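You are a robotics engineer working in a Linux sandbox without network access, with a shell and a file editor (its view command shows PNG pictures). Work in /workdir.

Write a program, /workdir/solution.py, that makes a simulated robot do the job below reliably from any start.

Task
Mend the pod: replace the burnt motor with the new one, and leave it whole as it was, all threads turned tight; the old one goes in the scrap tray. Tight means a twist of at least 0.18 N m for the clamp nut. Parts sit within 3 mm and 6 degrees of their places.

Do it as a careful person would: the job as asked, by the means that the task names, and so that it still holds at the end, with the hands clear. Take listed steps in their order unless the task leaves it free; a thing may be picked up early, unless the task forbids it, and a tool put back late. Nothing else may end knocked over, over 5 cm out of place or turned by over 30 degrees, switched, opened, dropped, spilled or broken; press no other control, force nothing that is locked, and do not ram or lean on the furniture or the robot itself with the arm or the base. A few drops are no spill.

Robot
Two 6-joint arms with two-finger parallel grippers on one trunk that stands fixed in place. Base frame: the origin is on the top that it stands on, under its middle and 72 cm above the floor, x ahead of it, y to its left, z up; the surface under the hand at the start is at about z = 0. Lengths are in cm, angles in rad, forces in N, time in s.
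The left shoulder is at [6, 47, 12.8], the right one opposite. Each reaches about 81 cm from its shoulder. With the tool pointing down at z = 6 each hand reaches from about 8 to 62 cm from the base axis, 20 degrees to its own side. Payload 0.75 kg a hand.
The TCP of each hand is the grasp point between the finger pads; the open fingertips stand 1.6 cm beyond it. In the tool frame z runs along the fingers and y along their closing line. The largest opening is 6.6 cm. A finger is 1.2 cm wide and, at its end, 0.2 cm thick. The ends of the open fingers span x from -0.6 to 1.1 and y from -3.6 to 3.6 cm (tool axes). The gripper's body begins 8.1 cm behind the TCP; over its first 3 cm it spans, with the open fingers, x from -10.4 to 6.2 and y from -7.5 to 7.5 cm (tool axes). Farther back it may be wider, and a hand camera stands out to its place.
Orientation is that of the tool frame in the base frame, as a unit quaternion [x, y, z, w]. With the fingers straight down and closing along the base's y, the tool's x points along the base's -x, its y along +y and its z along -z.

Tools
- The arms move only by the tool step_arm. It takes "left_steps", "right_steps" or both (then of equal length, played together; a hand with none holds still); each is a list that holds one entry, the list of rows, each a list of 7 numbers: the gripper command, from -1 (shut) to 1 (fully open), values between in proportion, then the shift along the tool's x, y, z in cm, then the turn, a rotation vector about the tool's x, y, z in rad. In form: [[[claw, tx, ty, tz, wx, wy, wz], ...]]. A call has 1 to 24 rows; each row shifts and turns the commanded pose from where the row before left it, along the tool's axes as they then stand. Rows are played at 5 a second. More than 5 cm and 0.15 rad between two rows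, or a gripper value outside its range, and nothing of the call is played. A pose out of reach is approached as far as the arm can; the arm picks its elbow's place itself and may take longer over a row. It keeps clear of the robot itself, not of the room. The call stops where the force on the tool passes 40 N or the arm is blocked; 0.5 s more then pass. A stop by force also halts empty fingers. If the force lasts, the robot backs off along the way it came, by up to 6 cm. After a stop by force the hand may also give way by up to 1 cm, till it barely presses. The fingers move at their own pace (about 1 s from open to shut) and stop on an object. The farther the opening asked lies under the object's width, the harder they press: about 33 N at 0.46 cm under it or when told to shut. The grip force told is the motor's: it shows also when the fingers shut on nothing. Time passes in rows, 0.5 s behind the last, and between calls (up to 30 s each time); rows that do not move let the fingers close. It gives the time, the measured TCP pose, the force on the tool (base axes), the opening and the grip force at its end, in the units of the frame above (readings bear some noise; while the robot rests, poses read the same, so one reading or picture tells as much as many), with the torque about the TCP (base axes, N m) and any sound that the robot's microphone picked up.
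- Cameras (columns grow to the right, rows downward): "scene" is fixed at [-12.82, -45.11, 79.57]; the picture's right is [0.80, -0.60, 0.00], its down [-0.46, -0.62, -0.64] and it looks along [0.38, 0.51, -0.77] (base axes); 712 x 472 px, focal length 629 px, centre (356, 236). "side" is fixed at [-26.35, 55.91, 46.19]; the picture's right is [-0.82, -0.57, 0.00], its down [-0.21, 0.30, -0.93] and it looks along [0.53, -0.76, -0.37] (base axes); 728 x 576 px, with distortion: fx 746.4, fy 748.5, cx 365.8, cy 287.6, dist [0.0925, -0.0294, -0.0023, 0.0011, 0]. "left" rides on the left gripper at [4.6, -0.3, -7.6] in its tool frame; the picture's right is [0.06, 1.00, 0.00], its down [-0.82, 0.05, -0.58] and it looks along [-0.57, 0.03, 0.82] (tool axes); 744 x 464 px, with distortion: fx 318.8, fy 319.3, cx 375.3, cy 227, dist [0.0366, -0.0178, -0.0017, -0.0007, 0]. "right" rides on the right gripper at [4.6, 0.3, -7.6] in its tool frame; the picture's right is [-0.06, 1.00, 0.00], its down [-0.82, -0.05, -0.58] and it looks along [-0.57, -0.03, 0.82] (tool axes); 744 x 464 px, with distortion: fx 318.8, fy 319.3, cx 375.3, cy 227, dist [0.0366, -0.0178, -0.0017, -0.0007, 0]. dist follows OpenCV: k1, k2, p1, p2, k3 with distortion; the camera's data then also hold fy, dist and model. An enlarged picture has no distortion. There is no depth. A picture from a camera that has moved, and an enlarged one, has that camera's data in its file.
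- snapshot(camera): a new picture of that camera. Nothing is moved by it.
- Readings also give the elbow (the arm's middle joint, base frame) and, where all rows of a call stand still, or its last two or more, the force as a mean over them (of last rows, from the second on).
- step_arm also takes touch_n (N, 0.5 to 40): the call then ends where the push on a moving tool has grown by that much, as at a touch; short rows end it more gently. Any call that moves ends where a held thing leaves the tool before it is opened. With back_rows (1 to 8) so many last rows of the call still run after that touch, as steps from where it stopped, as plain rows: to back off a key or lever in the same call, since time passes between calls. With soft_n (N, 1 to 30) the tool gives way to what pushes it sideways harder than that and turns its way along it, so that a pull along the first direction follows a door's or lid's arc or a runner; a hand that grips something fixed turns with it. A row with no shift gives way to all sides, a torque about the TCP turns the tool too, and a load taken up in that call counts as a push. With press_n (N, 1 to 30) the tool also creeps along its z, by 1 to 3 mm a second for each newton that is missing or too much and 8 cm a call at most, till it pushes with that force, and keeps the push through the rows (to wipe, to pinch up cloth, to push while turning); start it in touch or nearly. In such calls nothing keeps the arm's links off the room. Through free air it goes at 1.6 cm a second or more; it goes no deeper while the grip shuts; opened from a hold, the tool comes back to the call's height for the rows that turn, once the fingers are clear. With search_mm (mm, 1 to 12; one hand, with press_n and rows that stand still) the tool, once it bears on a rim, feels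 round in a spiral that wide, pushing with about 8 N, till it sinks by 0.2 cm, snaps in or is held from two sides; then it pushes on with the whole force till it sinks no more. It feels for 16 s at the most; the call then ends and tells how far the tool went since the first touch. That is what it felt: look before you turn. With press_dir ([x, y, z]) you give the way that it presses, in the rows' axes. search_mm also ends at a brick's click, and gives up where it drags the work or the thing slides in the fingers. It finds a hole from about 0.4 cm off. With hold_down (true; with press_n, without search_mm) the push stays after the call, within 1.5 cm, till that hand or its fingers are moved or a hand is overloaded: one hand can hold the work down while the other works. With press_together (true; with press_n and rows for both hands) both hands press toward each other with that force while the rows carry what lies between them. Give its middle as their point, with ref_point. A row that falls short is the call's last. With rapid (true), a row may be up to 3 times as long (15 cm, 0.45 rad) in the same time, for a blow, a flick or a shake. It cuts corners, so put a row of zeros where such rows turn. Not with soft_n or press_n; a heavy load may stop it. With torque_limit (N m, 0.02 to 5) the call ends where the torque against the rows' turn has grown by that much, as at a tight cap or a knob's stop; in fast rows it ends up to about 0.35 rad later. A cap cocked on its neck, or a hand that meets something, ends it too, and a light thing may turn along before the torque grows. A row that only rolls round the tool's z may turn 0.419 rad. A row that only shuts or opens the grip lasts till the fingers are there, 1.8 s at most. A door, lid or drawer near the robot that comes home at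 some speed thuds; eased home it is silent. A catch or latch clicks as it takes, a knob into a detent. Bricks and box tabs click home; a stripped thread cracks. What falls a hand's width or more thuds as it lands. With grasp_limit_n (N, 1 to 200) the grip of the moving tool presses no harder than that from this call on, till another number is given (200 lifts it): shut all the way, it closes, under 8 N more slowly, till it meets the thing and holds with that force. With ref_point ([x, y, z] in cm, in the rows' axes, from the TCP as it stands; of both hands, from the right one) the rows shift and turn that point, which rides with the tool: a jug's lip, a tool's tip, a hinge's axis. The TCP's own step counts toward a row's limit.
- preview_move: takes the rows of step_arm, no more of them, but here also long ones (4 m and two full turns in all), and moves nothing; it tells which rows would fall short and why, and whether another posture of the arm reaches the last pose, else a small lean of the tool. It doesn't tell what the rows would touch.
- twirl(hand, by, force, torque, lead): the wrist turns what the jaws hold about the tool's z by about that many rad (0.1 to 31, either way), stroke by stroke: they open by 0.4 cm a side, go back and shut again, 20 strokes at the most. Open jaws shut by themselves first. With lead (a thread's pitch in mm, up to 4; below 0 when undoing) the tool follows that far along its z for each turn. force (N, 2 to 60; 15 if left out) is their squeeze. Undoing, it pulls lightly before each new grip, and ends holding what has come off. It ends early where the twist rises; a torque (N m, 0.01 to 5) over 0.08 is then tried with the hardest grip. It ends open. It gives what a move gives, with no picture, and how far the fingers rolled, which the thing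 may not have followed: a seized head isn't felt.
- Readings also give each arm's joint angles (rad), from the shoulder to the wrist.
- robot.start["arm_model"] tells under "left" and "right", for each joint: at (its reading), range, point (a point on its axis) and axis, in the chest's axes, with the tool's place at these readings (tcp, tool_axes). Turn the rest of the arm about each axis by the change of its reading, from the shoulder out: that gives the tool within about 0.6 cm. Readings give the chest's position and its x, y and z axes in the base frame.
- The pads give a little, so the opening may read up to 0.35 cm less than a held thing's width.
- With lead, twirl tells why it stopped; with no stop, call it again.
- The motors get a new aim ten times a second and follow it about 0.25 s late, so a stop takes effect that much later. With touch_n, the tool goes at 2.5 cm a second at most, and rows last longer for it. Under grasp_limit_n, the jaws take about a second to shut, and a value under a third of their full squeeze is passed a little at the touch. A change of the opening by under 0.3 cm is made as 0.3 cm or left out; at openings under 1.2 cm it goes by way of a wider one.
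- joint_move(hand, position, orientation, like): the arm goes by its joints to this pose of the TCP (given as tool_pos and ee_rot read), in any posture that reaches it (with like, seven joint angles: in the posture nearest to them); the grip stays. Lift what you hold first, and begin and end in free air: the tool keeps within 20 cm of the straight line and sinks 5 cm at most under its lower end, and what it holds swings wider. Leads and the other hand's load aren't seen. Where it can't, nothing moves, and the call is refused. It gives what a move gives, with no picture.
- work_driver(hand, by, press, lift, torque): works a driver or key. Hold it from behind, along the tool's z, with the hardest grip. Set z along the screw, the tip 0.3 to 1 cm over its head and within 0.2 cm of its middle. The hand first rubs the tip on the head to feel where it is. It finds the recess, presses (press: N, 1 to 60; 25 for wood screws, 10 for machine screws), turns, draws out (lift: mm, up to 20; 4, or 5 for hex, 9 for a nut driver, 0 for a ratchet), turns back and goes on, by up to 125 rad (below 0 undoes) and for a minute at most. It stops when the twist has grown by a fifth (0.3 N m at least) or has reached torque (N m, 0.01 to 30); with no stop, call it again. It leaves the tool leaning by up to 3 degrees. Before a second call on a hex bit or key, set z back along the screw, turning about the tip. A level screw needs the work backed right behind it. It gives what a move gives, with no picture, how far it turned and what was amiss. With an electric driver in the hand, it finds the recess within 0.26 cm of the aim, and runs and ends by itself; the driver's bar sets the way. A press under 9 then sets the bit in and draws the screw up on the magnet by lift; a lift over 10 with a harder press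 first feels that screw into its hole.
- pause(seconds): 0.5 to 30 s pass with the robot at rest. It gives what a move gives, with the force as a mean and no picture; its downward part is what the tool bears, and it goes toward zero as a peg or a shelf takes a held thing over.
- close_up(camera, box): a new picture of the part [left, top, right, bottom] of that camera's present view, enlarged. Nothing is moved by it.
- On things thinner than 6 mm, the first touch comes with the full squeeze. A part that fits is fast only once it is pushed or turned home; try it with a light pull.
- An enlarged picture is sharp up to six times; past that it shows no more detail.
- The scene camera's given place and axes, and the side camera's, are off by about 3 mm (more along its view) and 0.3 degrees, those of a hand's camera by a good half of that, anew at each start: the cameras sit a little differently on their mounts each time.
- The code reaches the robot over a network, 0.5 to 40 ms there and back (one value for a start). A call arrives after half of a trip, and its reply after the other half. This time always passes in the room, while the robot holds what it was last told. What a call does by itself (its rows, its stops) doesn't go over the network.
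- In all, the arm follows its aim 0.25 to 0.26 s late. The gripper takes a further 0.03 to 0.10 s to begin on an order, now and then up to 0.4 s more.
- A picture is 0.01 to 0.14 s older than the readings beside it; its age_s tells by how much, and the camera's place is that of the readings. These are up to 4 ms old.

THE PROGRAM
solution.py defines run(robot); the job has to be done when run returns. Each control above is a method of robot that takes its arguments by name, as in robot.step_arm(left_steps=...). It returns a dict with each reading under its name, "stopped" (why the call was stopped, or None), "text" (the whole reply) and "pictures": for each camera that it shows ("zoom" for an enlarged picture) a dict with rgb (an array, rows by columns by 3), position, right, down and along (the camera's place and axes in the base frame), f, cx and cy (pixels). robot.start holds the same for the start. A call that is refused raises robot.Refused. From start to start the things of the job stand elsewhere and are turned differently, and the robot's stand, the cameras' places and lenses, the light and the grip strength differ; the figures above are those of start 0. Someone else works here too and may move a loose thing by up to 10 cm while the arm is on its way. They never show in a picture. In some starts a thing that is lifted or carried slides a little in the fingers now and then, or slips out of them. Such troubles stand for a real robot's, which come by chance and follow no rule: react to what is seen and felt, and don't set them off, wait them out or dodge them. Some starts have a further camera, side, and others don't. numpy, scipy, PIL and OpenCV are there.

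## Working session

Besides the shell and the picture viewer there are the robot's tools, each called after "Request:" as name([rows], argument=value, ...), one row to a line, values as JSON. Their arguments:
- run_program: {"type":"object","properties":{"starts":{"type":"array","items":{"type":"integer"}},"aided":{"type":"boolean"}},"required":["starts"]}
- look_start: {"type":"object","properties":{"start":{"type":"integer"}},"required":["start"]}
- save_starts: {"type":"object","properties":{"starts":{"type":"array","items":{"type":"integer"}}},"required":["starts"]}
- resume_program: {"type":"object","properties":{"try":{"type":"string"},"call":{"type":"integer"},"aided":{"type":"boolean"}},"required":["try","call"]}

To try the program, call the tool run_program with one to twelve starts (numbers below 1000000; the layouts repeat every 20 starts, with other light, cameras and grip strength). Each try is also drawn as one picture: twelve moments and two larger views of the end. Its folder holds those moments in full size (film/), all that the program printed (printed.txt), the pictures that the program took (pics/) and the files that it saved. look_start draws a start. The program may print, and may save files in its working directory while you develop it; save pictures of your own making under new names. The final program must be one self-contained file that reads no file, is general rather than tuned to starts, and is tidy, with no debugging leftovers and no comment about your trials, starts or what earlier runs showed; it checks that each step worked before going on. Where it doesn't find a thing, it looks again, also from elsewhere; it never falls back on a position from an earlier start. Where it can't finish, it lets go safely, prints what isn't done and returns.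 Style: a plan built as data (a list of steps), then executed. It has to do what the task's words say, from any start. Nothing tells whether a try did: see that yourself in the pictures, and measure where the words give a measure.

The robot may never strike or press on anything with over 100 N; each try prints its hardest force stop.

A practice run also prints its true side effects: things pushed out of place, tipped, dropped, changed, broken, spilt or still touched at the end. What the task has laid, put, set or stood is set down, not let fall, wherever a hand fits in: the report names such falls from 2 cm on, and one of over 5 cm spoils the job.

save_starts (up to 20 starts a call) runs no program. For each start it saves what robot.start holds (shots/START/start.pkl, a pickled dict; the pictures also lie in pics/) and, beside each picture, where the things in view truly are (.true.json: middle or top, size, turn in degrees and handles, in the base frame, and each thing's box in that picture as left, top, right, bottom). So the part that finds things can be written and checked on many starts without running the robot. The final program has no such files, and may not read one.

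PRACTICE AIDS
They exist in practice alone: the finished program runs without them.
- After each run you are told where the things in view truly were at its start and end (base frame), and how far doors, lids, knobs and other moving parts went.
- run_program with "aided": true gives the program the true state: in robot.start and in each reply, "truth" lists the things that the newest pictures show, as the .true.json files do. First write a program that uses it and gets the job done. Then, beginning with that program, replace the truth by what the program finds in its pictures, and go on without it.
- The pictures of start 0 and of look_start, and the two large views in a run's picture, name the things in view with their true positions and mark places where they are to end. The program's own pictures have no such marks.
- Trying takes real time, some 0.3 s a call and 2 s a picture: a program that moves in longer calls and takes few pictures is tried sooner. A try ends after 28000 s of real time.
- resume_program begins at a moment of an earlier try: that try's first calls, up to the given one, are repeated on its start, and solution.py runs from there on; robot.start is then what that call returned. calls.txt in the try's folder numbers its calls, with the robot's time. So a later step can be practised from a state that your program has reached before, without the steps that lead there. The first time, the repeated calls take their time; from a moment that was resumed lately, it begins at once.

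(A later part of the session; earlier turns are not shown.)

```bash
cd /workdir; ls; wc -l src/*; cat mk.sh; cat w/ed.py
```

```text
__pycache__
dev.py
explore_base.py
mk.sh
pics
runs
shots
solution.py
src
src_old
start0
w
   80 src/a_geom.py
  151 src/b_shapes.py
  268 src/c_vision.py
  287 src/d_arm.py
  177 src/e_bench.py
  643 src/f_job.py
 1606 total
#!/bin/bash
# mk.sh [run step [extra.py]] : development build;  mk.sh final : the clean one
cd /workdir
if [ "$1" = final ]; then cat src/[a-f]_*.py | grep -v '#dbg' > solution.py; exit; fi
cat src/[a-f]_*.py w/dbg.py > solution.py
if [ -n "$1" ] && [ "$1" != - ]; then echo "RESUME = ('$1', $2)" >> solution.py; grep -h "== step $2 " runs/$1/printed.txt runs/$1/log.txt; fi
if [ -n "$3" ]; then cat "$3" >> solution.py; fi
python3 -m py_compile solution.py
import glob
def edit(prefix,old,new):
    p=glob.glob('/workdir/src/%s_*.py'%prefix)[0]; s=open(p).read()
    assert s.count(old)==1,(s.count(old),old)
    open(p,'w').write(s.replace(old,new))
```

```bash
cd /workdir; cat src/f_job.py | head -520
```

```text
# ---------------------------------------------------------------- the job

Grip = namedtuple("Grip", "tool width cost")


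def pinch(at, spin, roll, lean, depth):
    """The tool's pose with the fingertips at a point or deeper, turned from straight down by angles in degrees."""
    return pose(at, Rotation.from_euler("ZXY", (spin, roll, lean), True).as_rotvec()) @ DOWN @ pose((0, 0, depth) - FINGERTIPS)


NUT_WIDTH = 2.54
# A motor is held by its sides, or where they lie against something, by its ends above the shaft.
MOTOR_GRIPS = [Grip(pinch((0, along, 1.1), spin, roll, lean, 0.25 if roll else 0.5), 2.2 if abs(roll) == 90 else 2.8,
                    abs(lean) / 40 + abs(along + 0.6) / 3 + 2 * (abs(along + 0.6) > 1) + (spin < 0) / 2 + abs(roll) / 20)
               for spin, along, roll, lean in product((90, -90), (-2.1, -1.35, -1.0, -0.6, 0.6),
                                                      (-90, 90, *range(-160, 181, 20)), range(-30, 31, 10))
               if not (roll and lean)]
MOTOR_GRIPS += [Grip(pinch((0, -0.8, 1.1), spin, 0, lean, -0.55 - 0.3 * abs(np.sin(np.radians(lean)))), 4.0, 7 + abs(lean) / 40)
                for spin, lean in product((0, 180), range(-160, 181, 20))]
# The ways to hold each part, in its own frame.
GRIPS = {
    "nut": [Grip(pinch((0, 0, 0.75), spin, 0, lean, (min(abs(lean), 180 - abs(lean)) / 100) ** 2), NUT_WIDTH, abs(lean) / 40)
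            for spin, lean in product(range(0, 360, 15), range(-160, 181, 20))]
    + [Grip(pinch((0, 0, 0.75), spin, roll, 0, 0.5), 1.5, 3) for spin, roll in product(range(0, 360, 15), (90, -90))],
    "clamp": [Grip(pinch((along, 0, 0.3 if along else 0.78), spin, 0, lean, 0), 2.0, spin / 100 + abs(lean) / 40 + abs(along))
              for spin, lean, along in product((0, 180), range(-100, 101, 20), (0, 2.2, -2.2))]
    + [Grip(pinch((along, 0, 0.3 if along else 0.7), spin, roll, lean, 0.1 if along else 0.3), 0.6 if along else 1.4,
            3 + abs(lean) / 40 + abs(along))
       for spin, roll, lean, along in product((0, 180), (90, -90), range(-60, 61, 20), (0, 2.9, -2.9))]
    + [Grip(pinch((along, 0, 0.55), spin, roll, 0, 0), 2.0, 6 + abs(along))
       for spin, roll, along in product((0, 180), (179, -179), (0, 2.9, -2.9))],
    "burnt motor": MOTOR_GRIPS, "new motor": MOTOR_GRIPS}
# Heights over its seat at which a part is looked at and lined up on its way down.
STAGES = {"nut": (1.9, 1.15), "clamp": (2.5, 1.75), "new motor": (2.7, 1.4)}
# Where each hand looks from when it searches the board: x, y to its own side, and how far it is turned inward.
SWEEP = [(24, 24, 0.0), (22, 8, 0.3), (30, 12, 1.6), (36, 16, 2.4), (36, 24, -1.2)]
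TCP = np.zeros(3)
STROKE = 2.9
SQUEEZE = 30
# Twists of the nut in N m: where it begins to bear on the clamp, and what it has to reach.
SNUG, TIGHT = 0.1, 0.18


def about(where):
    """Guesses for a large thing: a little higher or lower, and turned a little either way."""
    return [where @ flat(0, 0, z, yaw) for z in (-0.7, 0, 0.7) for yaw in (-0.07, 0, 0.07)]


def suits(name, tool):
    """Whether a part in this grip can be put in its place. The camera has to see the new motor from its cap's end."""
    return lean_of(tool) < 0.69 and abs(tool[2, 1]) < 0.2 and (name != "new motor" or tool[1, 0] < 0)


def rests(name, tool, opening):
    """How a part in this grip can be put on the mat: upright, or else tipped as little as the hand allows."""
    mat, empty, axis = Cluster([(MAT, flat(0, 0, MAT_HEIGHT))]), hand(opening), np.cross(UP, tool[:3, 2])
    for tip in np.unique(np.maximum(lean_of(tool) - np.arange(0.3, 1.4, 0.15), 0)):
        rest = resting(name, pose(turn=axis * tip / max(norm(axis), 1e-6)))
        if mat.clearance(empty, rest @ tool) > -0.1:
            yield rest


class Job:
    def __init__(self, robot):
        self.robot, self.bench = robot, Bench()
        self.places = self.bench.places
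        self.arms = [Arm(robot, side) for side in ("left", "right")]
        self.fixed_cameras = [camera for camera in ("scene", "side") if camera in robot.start["pictures"]]
        self.busy = list(self.arms)
        self.missing = set()
        self.doubts = {name: [] for name in SHAPES}
        self.failed_grips, self.failed_spots = [], []
        self.rounds = cycle((0, 0.7, -0.7))
        self.nut_depth = 0.0

    # ---- finding things

    def outlooks(self):
        """Views of the board: first as things stand, then with the arms out of the way, then from over each part of it."""
        for parked, camera in product((False, True), self.fixed_cameras):
            if parked:
                self.withdraw()
            view = View(self.robot.snapshot(camera=camera)["pictures"][camera], camera)
            self.bench.note_board(view)
            yield view
        for arm, (x, y, yaw) in product(self.arms, SWEEP):
            side = np.sign(arm.shoulder[1])
            self.travel(arm, flat(x, side * y, MAT_HEIGHT + 14, -side * yaw) @ DOWN)
            view = self.look(arm)
            self.bench.note_board(view)
            yield view

    def circle(self, where):
        """Views from over a place, to three sides; each round is turned another way."""
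        arm = self.nearer_arm(where)
        self.meet_pod(arm)
        point = where[:2, 3] * max(1, (TRUNK + 2) / norm(where[:2, 3]))
        first = np.arctan2(*arm.outward(where)[1::-1]) + next(self.rounds)
        for turn in (0, 2.1, -2.1):
            self.travel(arm, arm.leaned(flat(*point, MAT_HEIGHT + 11, first + turn) @ DOWN))
            arm.grip(FULL_OPENING)
            yield self.look(arm)

    def enlarged(self, view, point):
        """A close-up about a point, where the view is too coarse there for a small part."""
        zoom = min(22 / view.scale(point), 5.5)
        if zoom < 1.7:
            return view
        corner = np.clip(view.pixels(place(inv(view.pose), point)) - view.size / zoom / 2, 0, view.size * (1 - 1 / zoom))
        box = [int(value) for value in (*corner, *corner + view.size / zoom)]
        closer = View(self.robot.close_up(camera=view.camera, box=box)["pictures"]["zoom"], view.camera)
        closer.pose, closer.foreground = view.pose, view.foreground
        return closer

    def likeliest(self, name, fits, least):
        """The best fit, if it is good enough. It counts less where it is like a pose that has proved wrong."""
        def worth(fit):
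            doubts = sum(norm(fit.where[:3, 3] - wrong[:3, 3]) < 1.5 and abs(tilt_of(fit.where) - tilt_of(wrong)) < 0.5
                         for wrong in self.doubts[name])
            return fit.share * (fit.count > 30) - 0.12 * min(doubts, 2)

        best = max(fits, key=worth, default=Fit(np.eye(4)))
        return best if worth(best) > least else None

    def seek(self, name, views, astray):
        """A thing's fit to one of some views, or None. A part that went astray may also be seated or have fallen."""
        glimpses, fits = [], []
        for view in views:
            for middle in self.bench.candidates(view, name):
                glimpses.append((self.enlarged(view, middle) if name in SEATS else view, name, middle))
                fits.append(self.bench.spot(*glimpses[-1]))
            if astray:
                fits.append(self.bench.spot_seated(view, name))
            print('   spot', name, view.camera, 'p%s' % self.robot.pic, ['%.2f/%d' % (fit.share, fit.count) for fit in fits])  #dbg
            if best := self.likeliest(name, fits, 0.92 if name == "clamp" else 0.8):
                return best
        if astray:
            fits += [fit for glimpse in glimpses for fit in self.bench.spot_fallen(*glimpse)]
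        return self.likeliest(name, fits, 0.6)

    def locate(self, name):
        """Finds a thing. A part that went astray is first sought where it was last, and has to be seen from close by."""
        astray = name in SEATS and name in self.missing
        fit = astray and self.seek(name, self.circle(self.places[name]), True)
        views = self.outlooks()
        while not fit:
            if not (view := next(views, None)):
                raise Trouble(f"the {name} wasn't found")
            fit = self.seek(name, [view], astray)
            if astray and fit:
                fit = self.seek(name, self.circle(fit.where), True)
        self.places[name] = usual(name, fit, self.places[name]) if astray else fit.where
        self.missing.discard(name)
        print('   LOCATE', name, (inv(self.places['pod']) @ self.places[name])[:3, 3], 'yaw %.0f tilt %.0f' % tuple(np.degrees([yaw_of(self.places[name]), tilt_of(self.places[name])])), self.robot.true(name))  #dbg

    # ---- looking from close by

    def look(self, arm):
        """Takes a picture by a hand's camera. Where the pod shows, it tells where the hand truly is."""
        view, pod = arm.picture(), self.places.get("pod")
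        if pod is None:
            return view
        if arm.held:
            self.places[arm.held] = arm.pose @ arm.load
        tries = [([pod], 12, 1)]
        if norm(arm.pose[:2, 3] - pod[:2, 3]) < 9 or not arm.calibrated:
            tries.append((about(pod), 48, 3))
        for guesses, reach, tried in tries:
            fit = match(view, POD, guesses, (0.7, 0.7, 0.7, 0.03, 0.03, 0.03), self.bench.bodies("pod"), reach, tried)
            if fit.share > 0.6 and fit.count > 110:
                arm.correct(pod @ inv(fit.where) @ arm.pose)
                view.pose, view.anchored = arm.pose @ arm.mount, True
                break
        self.robot.keep(pose=view.pose, mount=arm.mount, opening=arm.opening, places=dict(self.places), held=arm.held, board=self.bench.board)  #dbg
        print('   look p%d %s %.2f/%d' % (self.robot.pic, arm.side[0], fit.share, fit.count), 'tcp', (inv(pod) @ arm.pose)[:3, 3], 'yaw %.0f' % np.degrees(yaw_of(arm.pose @ DOWN)), 'err', arm.error[:3], np.degrees(arm.error[3:]), 'w', arm.opening)  #dbg
        return view

    def sight(self, arm, name, guess, slack):
        """Looks for a thing near a guessed pose, or in the fingers; tells whether it is there and notes just where."""
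        view = self.look(arm)
        guess = arm.pose @ arm.load if guess is None else guess
        guesses, reach = (about(guess), 48) if name == "tray" else ([guess], 9 if slack is SEATED else 36)
        fit = match(view, SHAPES[name], guesses, slack, self.bench.bodies(name), reach, 3)
        self.robot.keep(part=(name, fit.where), guess=guess, slack=slack)  #dbg
        print('   sight', name, '%.2f/%d' % (fit.share, fit.count), 'moved', fit.where[:3, 3] - guess[:3, 3], np.degrees(turn_of(fit.where @ inv(guess))), 'in pod', (inv(self.places['pod']) @ fit.where)[:3, 3], np.degrees(turn_of(inv(self.places['pod']) @ fit.where)), '|', self.robot.true(name))  #dbg
        if fit.share < (0.6 if name in ("clamp", "tray") else 0.45) or fit.count < 25:
            return False
        self.places[name] = fit.where
        return True

    def expect(self, arm, name, guess, slack):
        if not self.sight(arm, name, guess, slack):
            self.miss(name, "isn't seen where it should be")

    def expect_lying(self, arm, name, floor):
        """Sees a thing on a floor of known height, which also tells how high the hand truly is."""
        self.expect(arm, name, levelled(self.places[name]), LYING)
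        if abs(lift := floor - self.places[name][2, 3]) < 1.2:
            self.places[name] = levelled(raised(self.places[name], lift))
            arm.correct(raised(arm.pose, lift))

    def miss(self, name, how):
        self.missing.add(name)
        self.doubts[name].append(self.places[name])
        raise Trouble(f"the {name} {how}")

    def sight_load(self, arm):
        """Sees how a part sits in the fingers, where it may have slid; gives its pose."""
        if self.sight(arm, arm.held, None, HELD):
            arm.load = inv(arm.pose) @ self.places[arm.held]
        return arm.pose @ arm.load

    # ---- moving

    def nearer_arm(self, where):
        return min(self.arms, key=lambda arm: arm.distance(where))

    def travel(self, arm, goal):
        """Goes to the lowest clear pose over a goal, and on the way no higher than the things there ask."""
        for other in self.busy[:]:
            if other is not arm:
                self.park(other)
        self.busy = [arm]
        self.cross(arm, goal, 1.5)

    def cross(self, arm, goal, pace):
        things, outfit, room = self.bench.obstacles(arm.held), arm.outfit(), 1.2 if arm.held else 2.0
        self.rise(arm)
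        way = arm.way(arm.leaned(raised(goal, clear_height(things, outfit, goal, room))), pace)
        levels = np.array([where[2, 3] for where in way])
        needed = levels + [clear_height(things, outfit, where, room) for where in way]
        needed = np.minimum(np.maximum.accumulate(needed), np.maximum.accumulate(needed[::-1])[::-1])
        arm.follow([arm.leaned(raised(where, lift)) for where, lift in zip(way, needed - levels)])
        print('   travel off', arm.off(way[-1]))  #dbg

    def rise(self, arm):
        """Goes up till the hand and what it holds are clear of everything; where it is tight, by feel."""
        things, outfit, way = self.bench.obstacles(arm.held), arm.outfit(), UP if arm.held else retreat(arm.pose)
        tight = min(clear_height(things, outfit, arm.pose, 0.45, way), 1.5)
        if tight > 0 and not arm.glide(raised(arm.pose, tight, way), push=14, way=way):
            raise Trouble(f"the {arm.side} hand is held down")
        height = clear_height(things, outfit, arm.pose, 1.2 if arm.held else 2.0)
        if height > 0.4:
            arm.move(arm.leaned(raised(arm.pose, height)), 0.3)
            print('   rise', round(height, 2), arm.reading('contact_force'))  #dbg

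    def carry(self, arm, goal):
        """Brings the held part to over a goal, low and round the pod rather than over it."""
        tool = goal @ inv(arm.load)
        halfway = goal @ pose(turn=gap(goal, arm.pose @ arm.load)[3:] / 2)
        vias = (pose((*point - goal[:2, 3], MAT_HEIGHT + 1 - goal[2, 3])) @ halfway @ inv(arm.load)
                for point in self.bench.detours(arm.held, arm.pose[:2, 3], goal[:2, 3]) if norm(point) > TRUNK)
        for via in islice((via for via in vias if arm.reaches(arm.leaned(via))), 1):
            print('   via', (inv(self.places['pod']) @ via)[:3, 3])  #dbg
            self.travel(arm, via)
        self.travel(arm, tool)

    def park(self, arm):
        if arm.held:
            self.lay_aside(arm)
        self.cross(arm, flat(26, np.sign(arm.shoulder[1]) * 30, 24) @ DOWN, 2.0)
        self.busy.remove(arm)

    def meet_pod(self, arm):
        """An arm's first errand: it learns how its camera sits and how far off its readings are."""
        if not arm.calibrated:
            pod = self.places["pod"]
            outward = arm.outward(pod)[:2]
            point = arm.shoulder[:2] + outward * min(arm.distance(pod) - 3, 50)
            self.travel(arm, flat(*point, MAT_HEIGHT + 11, np.arctan2(*outward[::-1])) @ DOWN)
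            self.look(arm)
            arm.calibrate()

    # ---- handling parts

    def choose_grip(self, name, start, through):
        """An arm and a grip that take a part from a pose, and if asked right through to its destination; or None."""
        ends = [start, self.bench.destination(name, start)] if through else [start]
        things, options = self.bench.obstacles(name), []
        hands = {width: (hand(width + 0.8), hand(width)) for width in {grip.width for grip in GRIPS[name]}}
        for grip in GRIPS[name]:
            tools, (opened, shut) = [end @ grip.tool for end in ends], hands[grip.width]
            if lean_of(tools[0]) > 0.8 or (through and not suits(name, grip.tool)) or things.clearance(shut, tools[0]) < -0.25:
                continue
            room = min(things.clearance(opened, raised(tool, height, retreat(tool))) for tool in tools for height in (0, 2))
            tip = 0 if lean_of(grip.tool) < 0.55 else next(map(tilt_of, rests(name, grip.tool, grip.width + 0.4)), np.pi)
            cost = (grip.cost - 3 * min(room, 0.3) + 10 * max(0.15 - room, 0) + 4 * max(lean_of(tools[0]) - 0.55, 0)
                    + 4 * tip + sum(norm(gap(tools[0], failed)[3:]) < 0.3 for failed in self.failed_grips))
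            for arm in self.arms * bool(room > (0.15 if through else -0.2)):
                reach = max(arm.distance(tool @ WRIST) for tool in tools)
                effort = max(reach - 48, 0) / 8 + (arm not in self.busy) / 3 + norm(gap(arm.pose, tools[0])[3:]) / 20
                options.append((cost + effort, arm, grip))
        options.sort(key=lambda option: option[0])
        return next(((arm, grip) for _, arm, grip in options if all(arm.reaches(end @ grip.tool) for end in ends)), None)

    def take(self, name):
        """Takes a part up, if it can be in a grip that also serves at its destination; gives the arm that holds it."""
        if holder := next((arm for arm in self.arms if arm.held == name), None):
            return holder
        choice = self.choose_grip(name, self.places[name], True) or self.choose_grip(name, self.places[name], False)
        if not choice:
            self.miss(name, "lies where no hand can get at it")
        arm, grip = choice
        print('  take', name, arm.side, 'width', grip.width, 'cost %.2f' % grip.cost, 'lean %.0f askew %.0f' % tuple(np.degrees([lean_of(self.places[name] @ grip.tool), lean_of(grip.tool)])))  #dbg
        self.meet_pod(arm)
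        seated, goal = self.bench.is_seated(name), self.places[name] @ grip.tool
        self.travel(arm, goal)
        arm.grip(grip.width + 0.8)
        way = retreat(goal)
        entry = clear_height(Cluster([(SHAPES[name], self.places[name])]), arm.outfit(), goal, 0.6, way)
        for height in (entry + 1, entry):
            if seated and name == "burnt motor":
                self.look(arm)
            else:
                self.expect(arm, name, self.rested(name), SEATED if seated else LYING if tilt_of(self.places[name]) < 0.1 else HELD)
            goal = self.rested(name) @ grip.tool
            arm.settle(raised(goal, height, way), 0.07, 0.3)
        self.failed_grips.append(goal)
        self.missing.add(name)
        if not arm.glide(goal, way=way) and arm.off(goal) @ way > 0.3:
            self.miss(name, "leaves the fingers no way down")
        arm.settle(goal, 0.08, 0.3)
        print('   settled', arm.off(goal))  #dbg
        arm.grip(0, SQUEEZE)
        if not -0.1 < grip.width - arm.opening < (0.8 if "motor" in name else 0.4):
            self.miss(name, "isn't what the fingers hold")
        arm.held, arm.load = name, inv(arm.pose) @ self.places[name]
        self.failed_grips.clear()
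        self.doubts[name].clear()
        self.missing.discard(name)
        return arm

    def rested(self, name):
        return levelled(self.places[name]) if tilt_of(self.places[name]) < 0.1 else self.places[name]

    def let_go(self, arm):
        name, arm.held = arm.held, None
        self.places[name] = arm.pose @ arm.load
        arm.grip(arm.opening + 0.9)

    def goal(self, arm):
        return self.bench.destination(arm.held, arm.pose @ arm.load)

    def fetch(self, name):
        """Takes a part so that it can go to its destination; till it does, it is set down again and taken anew."""
        for _ in range(5):
            arm = self.take(name)
            tool = self.goal(arm) @ inv(arm.load)
            room = self.bench.obstacles(name).clearance(hand(arm.opening + 0.5), tool)
            if suits(name, inv(arm.load)) and room > -0.15 and arm.reaches(tool):
                return arm
            self.lay_aside(arm)
        raise Trouble(f"no hand can bring the {name} to its place")

    def landings(self, arm):
        """Where a hand can set its part down on the mat: as upright as can be, with room, near, and well within reach."""
        name, tool, goal = arm.held, inv(arm.load), self.goal(arm)
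        things, empty, points = self.bench.obstacles(name), hand(arm.opening + 0.5), self.bench.spots()
        reaches = np.array([norm(points - each.shoulder[:2]) for each in (arm, self.nearer_arm(goal))])
        costs = (np.mean([norm(points - end[:2, 3]) for end in (arm.pose, goal)], 0)
                 + 2 * np.maximum(TRUNK + 9 - norm(points), 0) + 2 * np.abs(reaches - 41).max(0).clip(5)
                 + 20 * sum(norm(points - spot) < 8 for spot in self.failed_spots))
        turns = np.radians(np.arange(-135, 181, 45))
        costs = np.add.outer(costs - costs.min(), 4 * np.abs(turns))
        order = np.column_stack(np.unravel_index(np.argsort(costs, None), costs.shape))
        for rest, room in product(rests(name, tool, arm.opening + 0.5), (3.5, 1.8)):
            yaw = yaw_of(arm.pose @ inv(rest @ tool))
            spots = (flat(*points[k], 0, yaw + turns[j]) @ rest for k, j in order if costs[k, j] < 60 / room)
            yield from (spot for spot in self.bench.free(name, spots, room)
                        if things.clearance(empty, raised(spot @ tool, 0.6)) > 0.4 and arm.reaches(spot @ tool))

    def lay_aside(self, arm):
        """Sets the held part down on the mat, if it can be at a spot where it can be taken the right way, or a better one."""
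        def promising(spot):
            choice = self.choose_grip(arm.held, spot, tilt_of(spot) < 0.1)
            return choice and lean_of(choice[1].tool) < max(0.55, lean_of(inv(arm.load)) - 0.3)

        spots = self.landings(arm)
        if (first := next(spots, None)) is None:
            raise Trouble(f"there is no room for the {arm.held}")
        spot = next(filter(promising, chain([first], islice(spots, 60))), first)
        self.failed_spots.append(spot[:2, 3])
        self.set_down(arm, spot)
        self.failed_spots.clear()

    def set_down(self, arm, goal):
        name = arm.held
        print('  set down', name, (inv(self.places['pod']) @ goal)[:3, 3], 'tilt %.0f lean %.0f' % tuple(np.degrees([tilt_of(goal), lean_of(goal @ inv(arm.load))])))  #dbg
        self.carry(arm, goal)
        self.sight_load(arm)
        arm.settle(raised(goal, 1) @ inv(arm.load), 0.25, 0.4)
        arm.glide(raised(goal, -1.5) @ inv(arm.load), arm.load[:3, 3])
        self.let_go(arm)
        if tilt_of(goal) < 0.1 and (name != "nut" or lean_of(inv(arm.load)) < 0.6):
            self.expect_lying(arm, name, goal[2, 3])
        else:
            self.missing.add(name)
            self.recover()

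    def insert(self, name):
        """Lines a part up over its place in the pod and lowers it; where it lands on a rim, it is lined up anew."""
        arm = self.fetch(name)
        seat = self.goal(arm)
        self.carry(arm, seat)
        self.sight_load(arm)
        for height in STAGES[name]:
            for _ in range(3):
                arm.settle(raised(seat, height) @ inv(arm.load), 0.04, 0.2, arm.load[:3, 3])
                if norm(self.sight_load(arm)[:2, 3] - seat[:2, 3]) < 0.06:
                    break
        for attempt in range(5):
            arm.glide(raised(seat, -0.8) @ inv(arm.load), arm.load[:3, 3], 9)
            off = self.sight_load(arm)[:3, 3] - seat[:3, 3]
            if name == "nut" and off[2] < -0.3:
                arm.load = arm.load @ TWINS[name]
                raise Trouble("the nut meets no thread, so it is upside down")
            if off[2] < (0.5 if name == "new motor" and attempt > 1 else 0.15):
                self.let_go(arm)
                self.expect(arm, name, seat, SEATED)
                return
            print('   blocked', off)  #dbg
            beyond = pose(np.r_[-0.3 * off[:2], off[2] + 0.2]) @ seat
            arm.settle(beyond @ inv(arm.load), 0.04, 0.15, arm.load[:3, 3])
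        self.lay_aside(arm)
        self.miss(name, "doesn't go down into its place")

    def recover(self):
        """After a trouble: frees the empty hand and finds what is missing."""
        for arm in self.busy:
            if arm.held:
                self.places[arm.held] = arm.pose @ arm.load
            if arm.emptied:
                print('   SLIP', arm.held, (inv(self.places['pod']) @ arm.pose @ arm.load)[:3, 3])  #dbg
                self.missing.add(arm.held)
                arm.held = None
            if arm.held == "nut" and self.nut_on_stud():
                arm.held = None
            if not arm.held:
                if arm.claw == -1:
                    arm.grip(arm.opening + 0.9)
                self.rise(arm)
        for name in sorted(self.missing):
            self.locate(name)

    # ---- the nut

    def nut_height(self):
        return self.places["nut"][2, 3] - self.bench.seat("nut")[2, 3]

    def nut_on_stud(self):
        nut = self.places["nut"]
        return norm(nut[:2, 3] - self.bench.seat("nut")[:2, 3]) < 0.5 and self.nut_height() < THREAD + 0.3 and tilt_of(nut) < 0.2

    def over_stud(self, arm):
        """The tool's pose for turning the nut: the fingertips have to pass over the clamp's hump."""
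        height = max(1.1, self.nut_height() + 0.85) - self.nut_depth + FINGERTIPS[2]
        return raised(flat(*self.bench.seat("nut")[:3, 3], yaw_of(arm.pose @ DOWN)), height) @ DOWN

    def go_to_stud(self):
        """The arm that stands upright at the stud with open fingers; where none does, the nearer one goes there."""
        arm = self.nearer_arm(self.bench.seat("nut"))
        if arm.claw == -1 and not arm.held:
            arm.grip(NUT_WIDTH + 0.9)
        if norm(arm.off(self.over_stud(arm), TCP)) > 1.2 or lean_of(arm.pose) > 0.1:
            self.meet_pod(arm)
            self.travel(arm, self.over_stud(arm))
            arm.grip(NUT_WIDTH + 0.9)
            self.look(arm)
            arm.settle(raised(self.over_stud(arm), 0.9), 0.07, 0.3, TCP)
        return arm

    def regrip(self, arm, roll, force, shift=TCP):
        """Lets go of the nut, turns the wrist to this angle, sees how high the nut stands and takes hold again."""
        arm.held = None
        arm.grip(NUT_WIDTH + 0.9)
        clear = raised(self.over_stud(arm), np.clip(0.35 - self.nut_height(), 0, 0.3))
        if arm.off(clear, TCP)[2] < -0.12 or norm(arm.off(clear, TCP)[:2]) > 0.25:
            arm.settle(clear, 0.1, 0.1, TCP)
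        if arm.roll(roll, torque_limit=0.15):
            self.nut_depth = max(self.nut_depth - 0.1, -0.1)
            raise Trouble("the open fingers met something by the nut")
        self.expect(arm, "nut", raised(self.bench.seat("nut"), self.nut_height()), SEATED)
        arm.settle(self.over_stud(arm) @ pose(shift), 0.09, 0.1, TCP)
        arm.grip(0, force)
        self.check_hold(arm)

    def check_hold(self, arm):
        """Where the fingers miss the nut or ride off its rim, they take it lower the next time."""
        if abs(arm.opening - NUT_WIDTH + 0.1) > 0.3:
            self.nut_depth = min(self.nut_depth + 0.1, 0.2)
            raise Trouble("the fingers have no hold of the nut")

    def lifts_off(self, arm):
        """Lifts the nut by a few millimetres; tells whether it comes without the pod, which only stands in its blocks."""
        start, error, top = arm.pose, arm.error, raised(self.bench.seat("nut"), THREAD)
        arm.grip(0, SQUEEZE)
        arm.held, arm.load = "nut", inv(start) @ top
        arm.glide(raised(start, 0.55), TCP, 7)
        if self.look(arm).anchored and self.sight_load(arm)[2, 3] > top[2, 3] + 0.25:
            return True
        arm.error, arm.held, self.places["nut"] = error, None, top
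        arm.glide(start, TCP)
        return False

    # ---- the steps

    def survey(self):
        for name in ("pod", "tray", "new motor"):
            self.locate(name)
            self.places.update({part: self.bench.seat(part) for part in ("nut", "clamp", "burnt motor")})
        arm = self.nearer_arm(self.bench.seat("nut"))
        arm.calibrated = False
        self.meet_pod(arm)
        if not self.look(arm).anchored:
            self.miss("pod", "isn't seen from close by")

    def unscrew(self, name):
        """Counts the turns as well as watching the nut rise, so as not to let go of it once it is off the thread."""
        if not self.nut_on_stud():
```

```bash
cd /workdir; sed -n 520,660p src/f_job.py; cat src/c_vision.py
```

```text
        if not self.nut_on_stud():
            return
        arm, height = self.go_to_stud(), self.nut_height()
        for _ in range(14):
            self.regrip(arm, STROKE, 200 if self.nut_height() < 0.15 else 20)
            height = np.clip(height, self.nut_height() - 0.08, self.nut_height() + 0.15) + PITCH * STROKE / np.pi
            if arm.roll(-STROKE, torque_limit=0.9):
                self.check_hold(arm)
                raise Trouble(f"the {name} doesn't turn")
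            print('   stroke', arm.off(self.over_stud(arm), np.zeros(3)), arm.reading('contact_force'), arm.reading('wrist_torque'), arm.opening)  #dbg
            if height > THREAD and self.lifts_off(arm):
                self.rise(arm)
                arm.roll(0)
                self.sight_load(arm)
                return
        raise Trouble(f"the {name} doesn't come off")

    def put_aside(self, name):
        if self.places[name][2, 3] > MAT_HEIGHT + 0.3 or any(arm.held == name for arm in self.arms):
            self.lay_aside(self.take(name))

    def scrap(self, name):
        def in_tray():
            spot = place(inv(self.places["tray"]) @ self.places[name], (0, 0, 1.1))
            return np.all(np.abs(spot) < (4, 5, 1.9)) and not any(arm.held for arm in self.arms)

        if not in_tray():
            arm = self.fetch(name)
            self.carry(arm, self.goal(arm))
            self.expect_lying(arm, "tray", MAT_HEIGHT)
            self.set_down(arm, self.goal(arm))
        if not in_tray():
            raise Trouble(f"the {name} isn't in the tray")

    def fit(self, name):
        if not self.bench.is_seated(name) or any(arm.held == name for arm in self.arms):
            self.insert(name)
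        if not self.bench.is_seated(name):
            raise Trouble(f"the {name} doesn't sit in its place")

    def screw_on(self, name):
        """Runs the nut down: in a light grip while it is high, slowly and in a firm one for the last turns."""
        if not self.nut_on_stud():
            self.insert(name)
        arm = self.go_to_stud()
        for _ in range(14):
            self.regrip(arm, -STROKE, 12)
            if self.nut_height() > THREAD - 0.12:
                arm.glide(raised(arm.pose, -0.4), TCP, 4)
            if low := self.nut_height() < 0.2:
                arm.grip(0)
            stopped = arm.roll(STROKE, 0.12 if low else 0.3, torque_limit=SNUG if low else 0.12)
            print('   stroke', stopped, arm.joints[5], arm.off(self.over_stud(arm), np.zeros(3)), arm.reading('contact_force'), arm.reading('wrist_torque'), arm.opening)  #dbg
            self.check_hold(arm)
            if stopped and low:
                return
        raise Trouble(f"the {name} doesn't run down")

    def tighten(self, name):
        """Turns the nut on in small steps till the twist has stayed well over the mark.

        The fingers take it low down, to either side of the clamp, which leaves room for short strokes only.
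        """
        arm, tight = self.go_to_stud(), 0
        across = wrap(arm.joints[5] + yaw_of(inv(self.places["pod"]) @ arm.pose @ DOWN) - np.pi)
        for _ in range(12):
            self.regrip(arm, across - 0.5, 200, (-0.15, 0, 0.45))
            twist = SNUG
            while tight < 25 and arm.aim[5] < min(across + 0.5, STROKE):
                arm.roll(arm.aim[5] + (0.1 if twist < SNUG else 0.02))
                self.check_hold(arm)
                twist = arm.reading("wrist_torque")[2]
                tight += (twist > TIGHT + 0.06) + 8 * (twist > TIGHT + 0.14)
                print('   tight', arm.joints[5], round(arm.aim[5], 3), arm.reading('contact_force'), arm.reading('wrist_torque'), arm.opening, self.robot.true(name), arm.off(self.over_stud(arm), TCP))  #dbg
            arm.roll(arm.joints[5])
            if tight >= 25:
                break
        arm.grip(NUT_WIDTH + 0.9)
        self.expect(arm, name, self.bench.seat(name), SEATED)
        if tight < 25 or not self.bench.is_seated(name):
            raise Trouble(f"the {name} isn't tight")

    def withdraw(self):
        for arm in self.busy[:]:
            self.park(arm)

    def attempt(self, title, step, *things):
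        """Does a step, and after a trouble does it again; tells whether it worked."""
        for number in range(8):
            try:
                if number:
                    self.recover()
                step(self, *things)
                return True
            except (Trouble, self.robot.Refused, np.linalg.LinAlgError) as trouble:
                print(f"Trouble: {title}: {trouble}")
        return False


PLAN = [
    ("find the pod, the tray and the new motor", Job.survey),
    ("unscrew the clamp nut", Job.unscrew, "nut"),
    ("put the clamp nut aside", Job.put_aside, "nut"),
    ("take the clamp off", Job.put_aside, "clamp"),
    ("lay the burnt motor in the scrap tray", Job.scrap, "burnt motor"),
    ("fit the new motor", Job.fit, "new motor"),
    ("fit the clamp", Job.fit, "clamp"),
    ("screw the clamp nut on", Job.screw_on, "nut"),
    ("tighten the clamp nut", Job.tighten, "nut"),
    ("take the hands away", Job.withdraw),
]


def run(robot):
    robot = Spy(robot)  #dbg
    job = Job(robot)
    for number, step in enumerate(PLAN):
        robot.checkpoint(job, number, step[0])  #dbg
        if not job.attempt(*step):
            print("Not done:", "; ".join(title for title, *_ in PLAN[number:-1]))
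            job.missing.clear()
            job.attempt(*PLAN[-1])
            return
    print("Done.")

# ---------------------------------------------------------------- pictures and fitting


def tones(rgb):
    """Brightness and two hues as logarithms, so that differences don't depend on the light."""
    logs = np.log(np.asarray(rgb, np.float32) + 12)
    red, green, blue = logs[..., 0], logs[..., 1], logs[..., 2]
    return np.stack([0.2 * (red + green + blue), red - green, blue - green], -1)


NAMES = list(COLOURS)
TONES = tones([COLOURS[name] for name in NAMES])
# A shadow gap or a reflection, not a clean edge, lies between these colours.
BLURRED = np.array([[{a, b} in ({"plate", "wood"}, {"brass", "red"}) for a in NAMES] for b in NAMES])
MIRROR = np.array([name in ("steel", "chrome") for name in NAMES])
NUDGE = 1e-4
NUDGES = [pose(step[:3], step[3:]) for step in np.eye(6) * NUDGE]


class View:
    """One picture, with its lens and the camera's pose as the robot tells it."""

    def __init__(self, picture, camera):
        self.camera = camera
        self.rgb = cv2.GaussianBlur(picture["rgb"].astype(np.float32), (0, 0), 0.7)
        self.tones = tones(self.rgb)
        self.size = np.array(self.rgb.shape[1::-1])
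        self.focal = np.array([picture["f"], picture.get("fy", picture["f"])], float)
        self.centre = np.array([picture["cx"], picture["cy"]], float) - 0.5
        self.dist = np.array(picture.get("dist", np.zeros(5)), float)
        axes = np.column_stack([picture[key] for key in ("right", "down", "along")])
        self.pose = pose(picture["position"], Rotation.from_matrix(axes).as_rotvec())
        self.foreground, self.anchored = [], False

    def reduced(self, factor):
        """The same view with fewer pixels, in which a rough guess is near enough."""
        view = copy(self)
        view.rgb = cv2.resize(self.rgb, None, fx=1 / factor, fy=1 / factor, interpolation=cv2.INTER_AREA)
        view.tones, view.size = tones(view.rgb), np.array(view.rgb.shape[1::-1])
        view.focal, view.centre = self.focal / factor, (self.centre + 0.5) / factor - 0.5
        return view

    def pixels(self, points):
        """Where points, given in the camera's frame, lie in the picture."""
        plane = points[..., :2] / np.maximum(points[..., 2:], 0.1)
        x, y = plane[..., 0], plane[..., 1]
        k1, k2, p1, p2, k3 = self.dist
        r2 = np.minimum(x * x + y * y, 2.5)
        skew = np.stack([2 * p1 * x * y + p2 * (r2 + 2 * x * x), p1 * (r2 + 2 * y * y) + 2 * p2 * x * y], -1)
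        return (plane * (1 + r2 * (k1 + r2 * (k2 + r2 * k3)))[..., None] + skew) * self.focal + self.centre

    def rays(self, pixels):
        """The lines of sight through pixels, in the camera's frame."""
        rays = np.concatenate([(pixels - self.centre) / self.focal, np.ones_like(pixels[..., :1])], -1)
        for _ in range(4):
            rays[..., :2] += (pixels - self.pixels(rays)) / self.focal
        return rays

    def holds(self, pixels, margin=2):
        return np.all((pixels >= margin) & (pixels < self.size - 1 - margin), -1)

    def on_level(self, pixels, height):
        """Where the lines of sight through pixels meet a level plane, in the base frame."""
        ways = self.rays(np.asarray(pixels, float)) @ self.pose[:3, :3].T
        return self.pose[:3, 3] + ways * (height - self.pose[2, 3]) / np.minimum(ways[..., 2:], -0.05)

    def mat(self):
        """Which pixels show the teal mat."""
        teal = (self.tones[..., 1] < -0.3) & (np.abs(self.tones[..., 2]) < 0.3)
        return cv2.morphologyEx(teal.astype(np.uint8), cv2.MORPH_OPEN, np.ones((5, 5), np.uint8)) > 0

    def scale(self, point):
        """Pixels to a centimetre at a point of the base frame."""
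        return self.focal[0] / max(place(inv(self.pose), point)[2], 1.0)

    def facing(self, where):
        """How squarely a pose's z points at the camera."""
        sight = self.pose[:3, 3] - where[:3, 3]
        return where[:3, 2] @ sight / norm(sight)

    def brightness(self, where, lines):
        return sample(self.tones, self.pixels(place(inv(self.pose) @ where, lines)))[..., 0]

    def likeness(self, colour, size):
        """How much like a colour the picture is, in patches of this size. The mat shows the camera's cast."""
        mat = self.mat()
        cast = np.median(self.tones[mat], axis=0) - TONES[NAMES.index("mat")] if mat.sum() > 500 else np.zeros(3)
        off = (self.tones - cast * (1, 0.5, 1) - TONES[NAMES.index(colour)]) / (0.45, 0.3, 0.3)
        return cv2.GaussianBlur(np.exp(-0.5 * norm(off) ** 2), (0, 0), size / 2)

    def islands(self, size):
        """How much each pixel looks like the middle of a thing of this size that has the mat all round it."""
        mat = self.mat().astype(np.float32)
        return cv2.GaussianBlur(mat, (0, 0), 2.5 * size) - cv2.GaussianBlur(mat, (0, 0), 0.7 * size)


def peaks(image, size):
    """The pixels where an image is highest within this distance, the highest first."""
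    rows, columns = np.nonzero((image >= cv2.dilate(image, np.ones((2 * size + 1,) * 2))) & (image > 0.03))
    return np.c_[columns, rows][np.argsort(-image[rows, columns])]


def sample(image, pixels):
    pixels = pixels.astype(np.float32)
    return cv2.remap(image, pixels[..., 0], pixels[..., 1], cv2.INTER_LINEAR, borderMode=cv2.BORDER_REPLICATE)


def first_hit(bodies, rays):
    """For each ray, the number of the nearest solid that it meets (-1 for none) and how deep that lies."""
    depth, which, number = np.full(len(rays), 1e9), np.full(len(rays), -1), 0
    for solids, where in bodies:
        back = inv(where)
        ways = rays @ back[:3, :3].T
        for solid in solids:
            outside = solid.faces[:, :3] @ back[:3, 3] + solid.faces[:, 3]
            slope = ways @ solid.faces[:, :3].T
            reach = -outside / np.where(np.abs(slope) < 1e-9, 1e-9, slope)
            enter = np.where(slope < 0, reach, 0).max(1)
            leave = np.where(slope >= 0, reach, 1e9).min(1)
            nearer = (enter < leave) & (enter < depth)
            depth[nearer], which[nearer] = enter[nearer], number
            number += 1
    return which, depth


class Outline:
    """Points on the visible outline of a thing, each with the change of tone to be expected across it."""

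    def __init__(self, view, solids, where, others, spacing=4.0):
        points, normals, owners = [np.zeros((0, 3))], [np.zeros((0, 2))], [np.zeros(0, int)]
        for number, solid in enumerate(solids):
            corners = place(where, solid.points)
            if not solid.traced or corners[:, 2].min() < 1.0:
                continue
            plane = corners[:, :2] / corners[:, 2:] * view.focal
            ring = cv2.convexHull(plane.astype(np.float32), returnPoints=False)[:, 0]
            ring = np.r_[ring, ring[0]]
            sides = np.diff(plane[ring], axis=0)
            length = np.r_[0, np.cumsum(norm(sides))]
            along = np.arange(spacing / 2, length[-1], spacing)
            side = sides[np.searchsorted(length, along) - 1]
            points.append(np.column_stack([np.interp(along, length, axis) for axis in solid.points[ring].T]))
            normals.append(side[:, ::-1] * (1, -1) / norm(side)[:, None])
            owners.append(np.full(len(along), number))
        points, normals, owners = np.concatenate(points), np.concatenate(normals), np.concatenate(owners)
        keep = view.holds(view.pixels(place(where, points)), 5)
        points, normals, owners = points[keep], normals[keep], owners[keep]

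        seen = place(where, points)
        across = np.c_[normals * 2.5 / view.focal, np.zeros(len(points))]
        bodies = [(solids, where)] + list(others)
        colours = np.array([NAMES.index(solid.colour) for group, _ in bodies for solid in group]
                           + [NAMES.index("steel")])
        inner, _ = first_hit(bodies, seen / seen[:, 2:] - across)
        outer, depth = first_hit(bodies, seen / seen[:, 2:] + across)
        change = TONES[colours[inner]] - TONES[colours[outer]]
        keep = (inner == owners) & (depth > seen[:, 2] - 0.25) & (norm(change) > 0.25)
        keep &= ~BLURRED[colours[inner], colours[outer]]
        self.points, self.normals, self.owners = points[keep], normals[keep], owners[keep]
        inner, outer, change = colours[inner[keep]], colours[outer[keep]], change[keep]
        # Shadows and highlights upset the brightness, so it counts little where the hues differ.
        self.weights = np.ones_like(change)
        self.weights[:, 0] = np.clip(1.2 - norm(change[:, 1:]) / 0.6, 0.4, 1)
        # A mirror may be either the lighter or the darker side; a dark thing takes on any hue, but stays darker.
        self.shiny = (MIRROR[inner] | MIRROR[outer]) & (norm(change[:, 1:]) < 0.3)
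        self.dark = (TONES[inner, 0] < 2.65) & (change[:, 0] < -0.35)
        change = change * self.weights
        self.change = change / (norm(change) * np.minimum(norm(change), 0.6))[:, None]

    def contrast(self, view, pixels, width):
        """How much of the expected change is found across each pixel (points by candidates)."""
        across = self.normals[:, None] * width
        step = sample(view.tones, pixels - across) - sample(view.tones, pixels + across)
        found = step * self.weights[:, None]
        share = np.einsum("nkc,nc->nk", found, self.change)
        share[self.shiny] = np.abs(share[self.shiny])
        strange = (norm(found) * norm(self.change)[:, None]) ** 2 - share ** 2
        share -= 0.35 * np.sqrt(np.maximum(strange, 0))
        share[self.dark] = np.maximum(share[self.dark], -1.5 * step[self.dark, :, 0])
        return share

    def edges(self, view, pixels, reach):
        """How far outward of each pixel the matching edge lies, and its contrast."""
        steps = np.arange(-reach, reach + 0.1, 0.5)
        line = pixels[:, None] + self.normals[:, None] * steps[:, None]
        contrast = self.contrast(view, line, 2.0)
        across = self.normals[:, None] * 0.7
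        slope = norm(sample(view.rgb, line - across) - sample(view.rgb, line + across))
        peak = np.zeros_like(slope, bool)
        peak[:, 1:-1] = (slope[:, 1:-1] >= slope[:, :-2]) & (slope[:, 1:-1] > slope[:, 2:])
        merit = np.minimum(contrast, 0.8) * np.exp(-0.5 * (steps / reach) ** 2) * peak
        rows, best = np.arange(len(pixels)), np.clip(merit.argmax(1), 1, len(steps) - 2)
        before, at, after = (slope[rows, best + k] for k in (-1, 0, 1))
        fine = np.clip(0.25 * (after - before) / np.maximum(2 * at - before - after, 1e-6), -0.25, 0.25)
        return steps[best] + fine, contrast[rows, best] * peak[rows, best]


class Fit:
    """A thing's pose, with the share and the number of its outline's points that were found in a view."""

    def __init__(self, where, share=0.0, count=0, view=None):
        self.where, self.share, self.count, self.view = where, share, count, view
        self.merit = count * share ** 2


def refine(view, solids, start, prior, slack, others):
    """Moves a thing's pose from start until its outline lies on the picture's edges.

    Poses are in the camera's frame. prior is the expected one, slack how far off it may be in the base's axes.
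    """
    axes = np.kron(np.eye(2), (view.pose @ prior)[:3, :3])
    firmness = axes.T @ np.diag(1 / np.square(slack)) @ axes
    where, spacing = start, np.clip(view.focal[0] / start[2, 3] / 5, 2.0, 4.0)
    for reach in (9, 6, 4, 3, 3):
        outline = Outline(view, solids, where, others, spacing)
        if len(outline.points) < 12:
            return Fit(where)
        pixels = view.pixels(place(where, outline.points))
        offset, contrast = outline.edges(view, pixels, reach)
        target = pixels + outline.normals * offset[:, None]

        def misses(trial):
            return np.sum((view.pixels(place(trial, outline.points)) - target) * outline.normals, 1)

        for scale in (reach / 2, reach / 3, reach / 4, reach / 5):
            miss = misses(where)
            slopes = np.column_stack([(misses(where @ nudge) - miss) / NUDGE for nudge in NUDGES])
            weight = 0.5 * np.clip(2 * contrast - 0.3, 0, 1) / (1 + (miss / scale) ** 2) ** 2
            step = np.linalg.solve(slopes.T @ (slopes * weight[:, None]) + firmness,
                                   firmness @ gap(where, prior) - slopes.T @ (weight * miss))
            where = where @ pose(step[:3], step[3:])
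    found = (np.abs(misses(where)) < max(1.2, 0.05 * view.focal[0] / where[2, 3])) & (contrast > 0.2)
    return Fit(where, found.mean(), int(found.sum()))


def search(view, solids, guesses, others, reach):
    """Slides the outline of each guessed pose over the picture; gives (slid pose, guess), the best first."""
    steps = np.arange(-reach, reach + 0.1, 3.0)
    shifts = np.stack(np.meshgrid(steps, steps), -1).reshape(-1, 2)
    found = []
    for guess in guesses:
        outline = Outline(view, solids, guess, others, np.clip(view.focal[0] / guess[2, 3] / 3, 3.0, 7.0))
        if len(outline.points) < 8:
            continue
        points = place(guess, outline.points)
        pixels = view.pixels(points)[:, None] + shifts
        score = (np.clip(outline.contrast(view, pixels, 3.0), -0.3, 0.8) * view.holds(pixels)).sum(0) / (len(points) + 15)
        middle = np.median(points, axis=0)
        for _ in range(2):
            best = shifts[score.argmax()]
            seen = view.rays(view.pixels(middle) + best)
            found.append((score.max(), pose(seen * middle[2] - middle) @ guess, guess))
            score = np.where(norm(shifts - best) < 10, -1, score)
    return [entry[1:] for entry in sorted(found, key=lambda entry: -entry[0])]


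def matches(view, solids, guesses, slack, others, reach, tried):
    """Fits of a thing near the most likely of the guessed poses, the best first; all poses are in the base frame."""
    back = inv(view.pose)
    others = [(group, back @ where) for group, where in others] + view.foreground
    starts = search(view, solids, [back @ guess for guess in guesses], others, reach)[:tried]
    fits = sorted((refine(view, solids, start, guess, slack, others) for start, guess in starts), key=lambda fit: -fit.merit)
    return [Fit(view.pose @ fit.where, fit.share, fit.count, view) for fit in fits]


def match(view, solids, guesses, slack, others, reach=15, tried=2):
    return next(iter(matches(view, solids, guesses, slack, others, reach, tried)), Fit(np.eye(4)))
```

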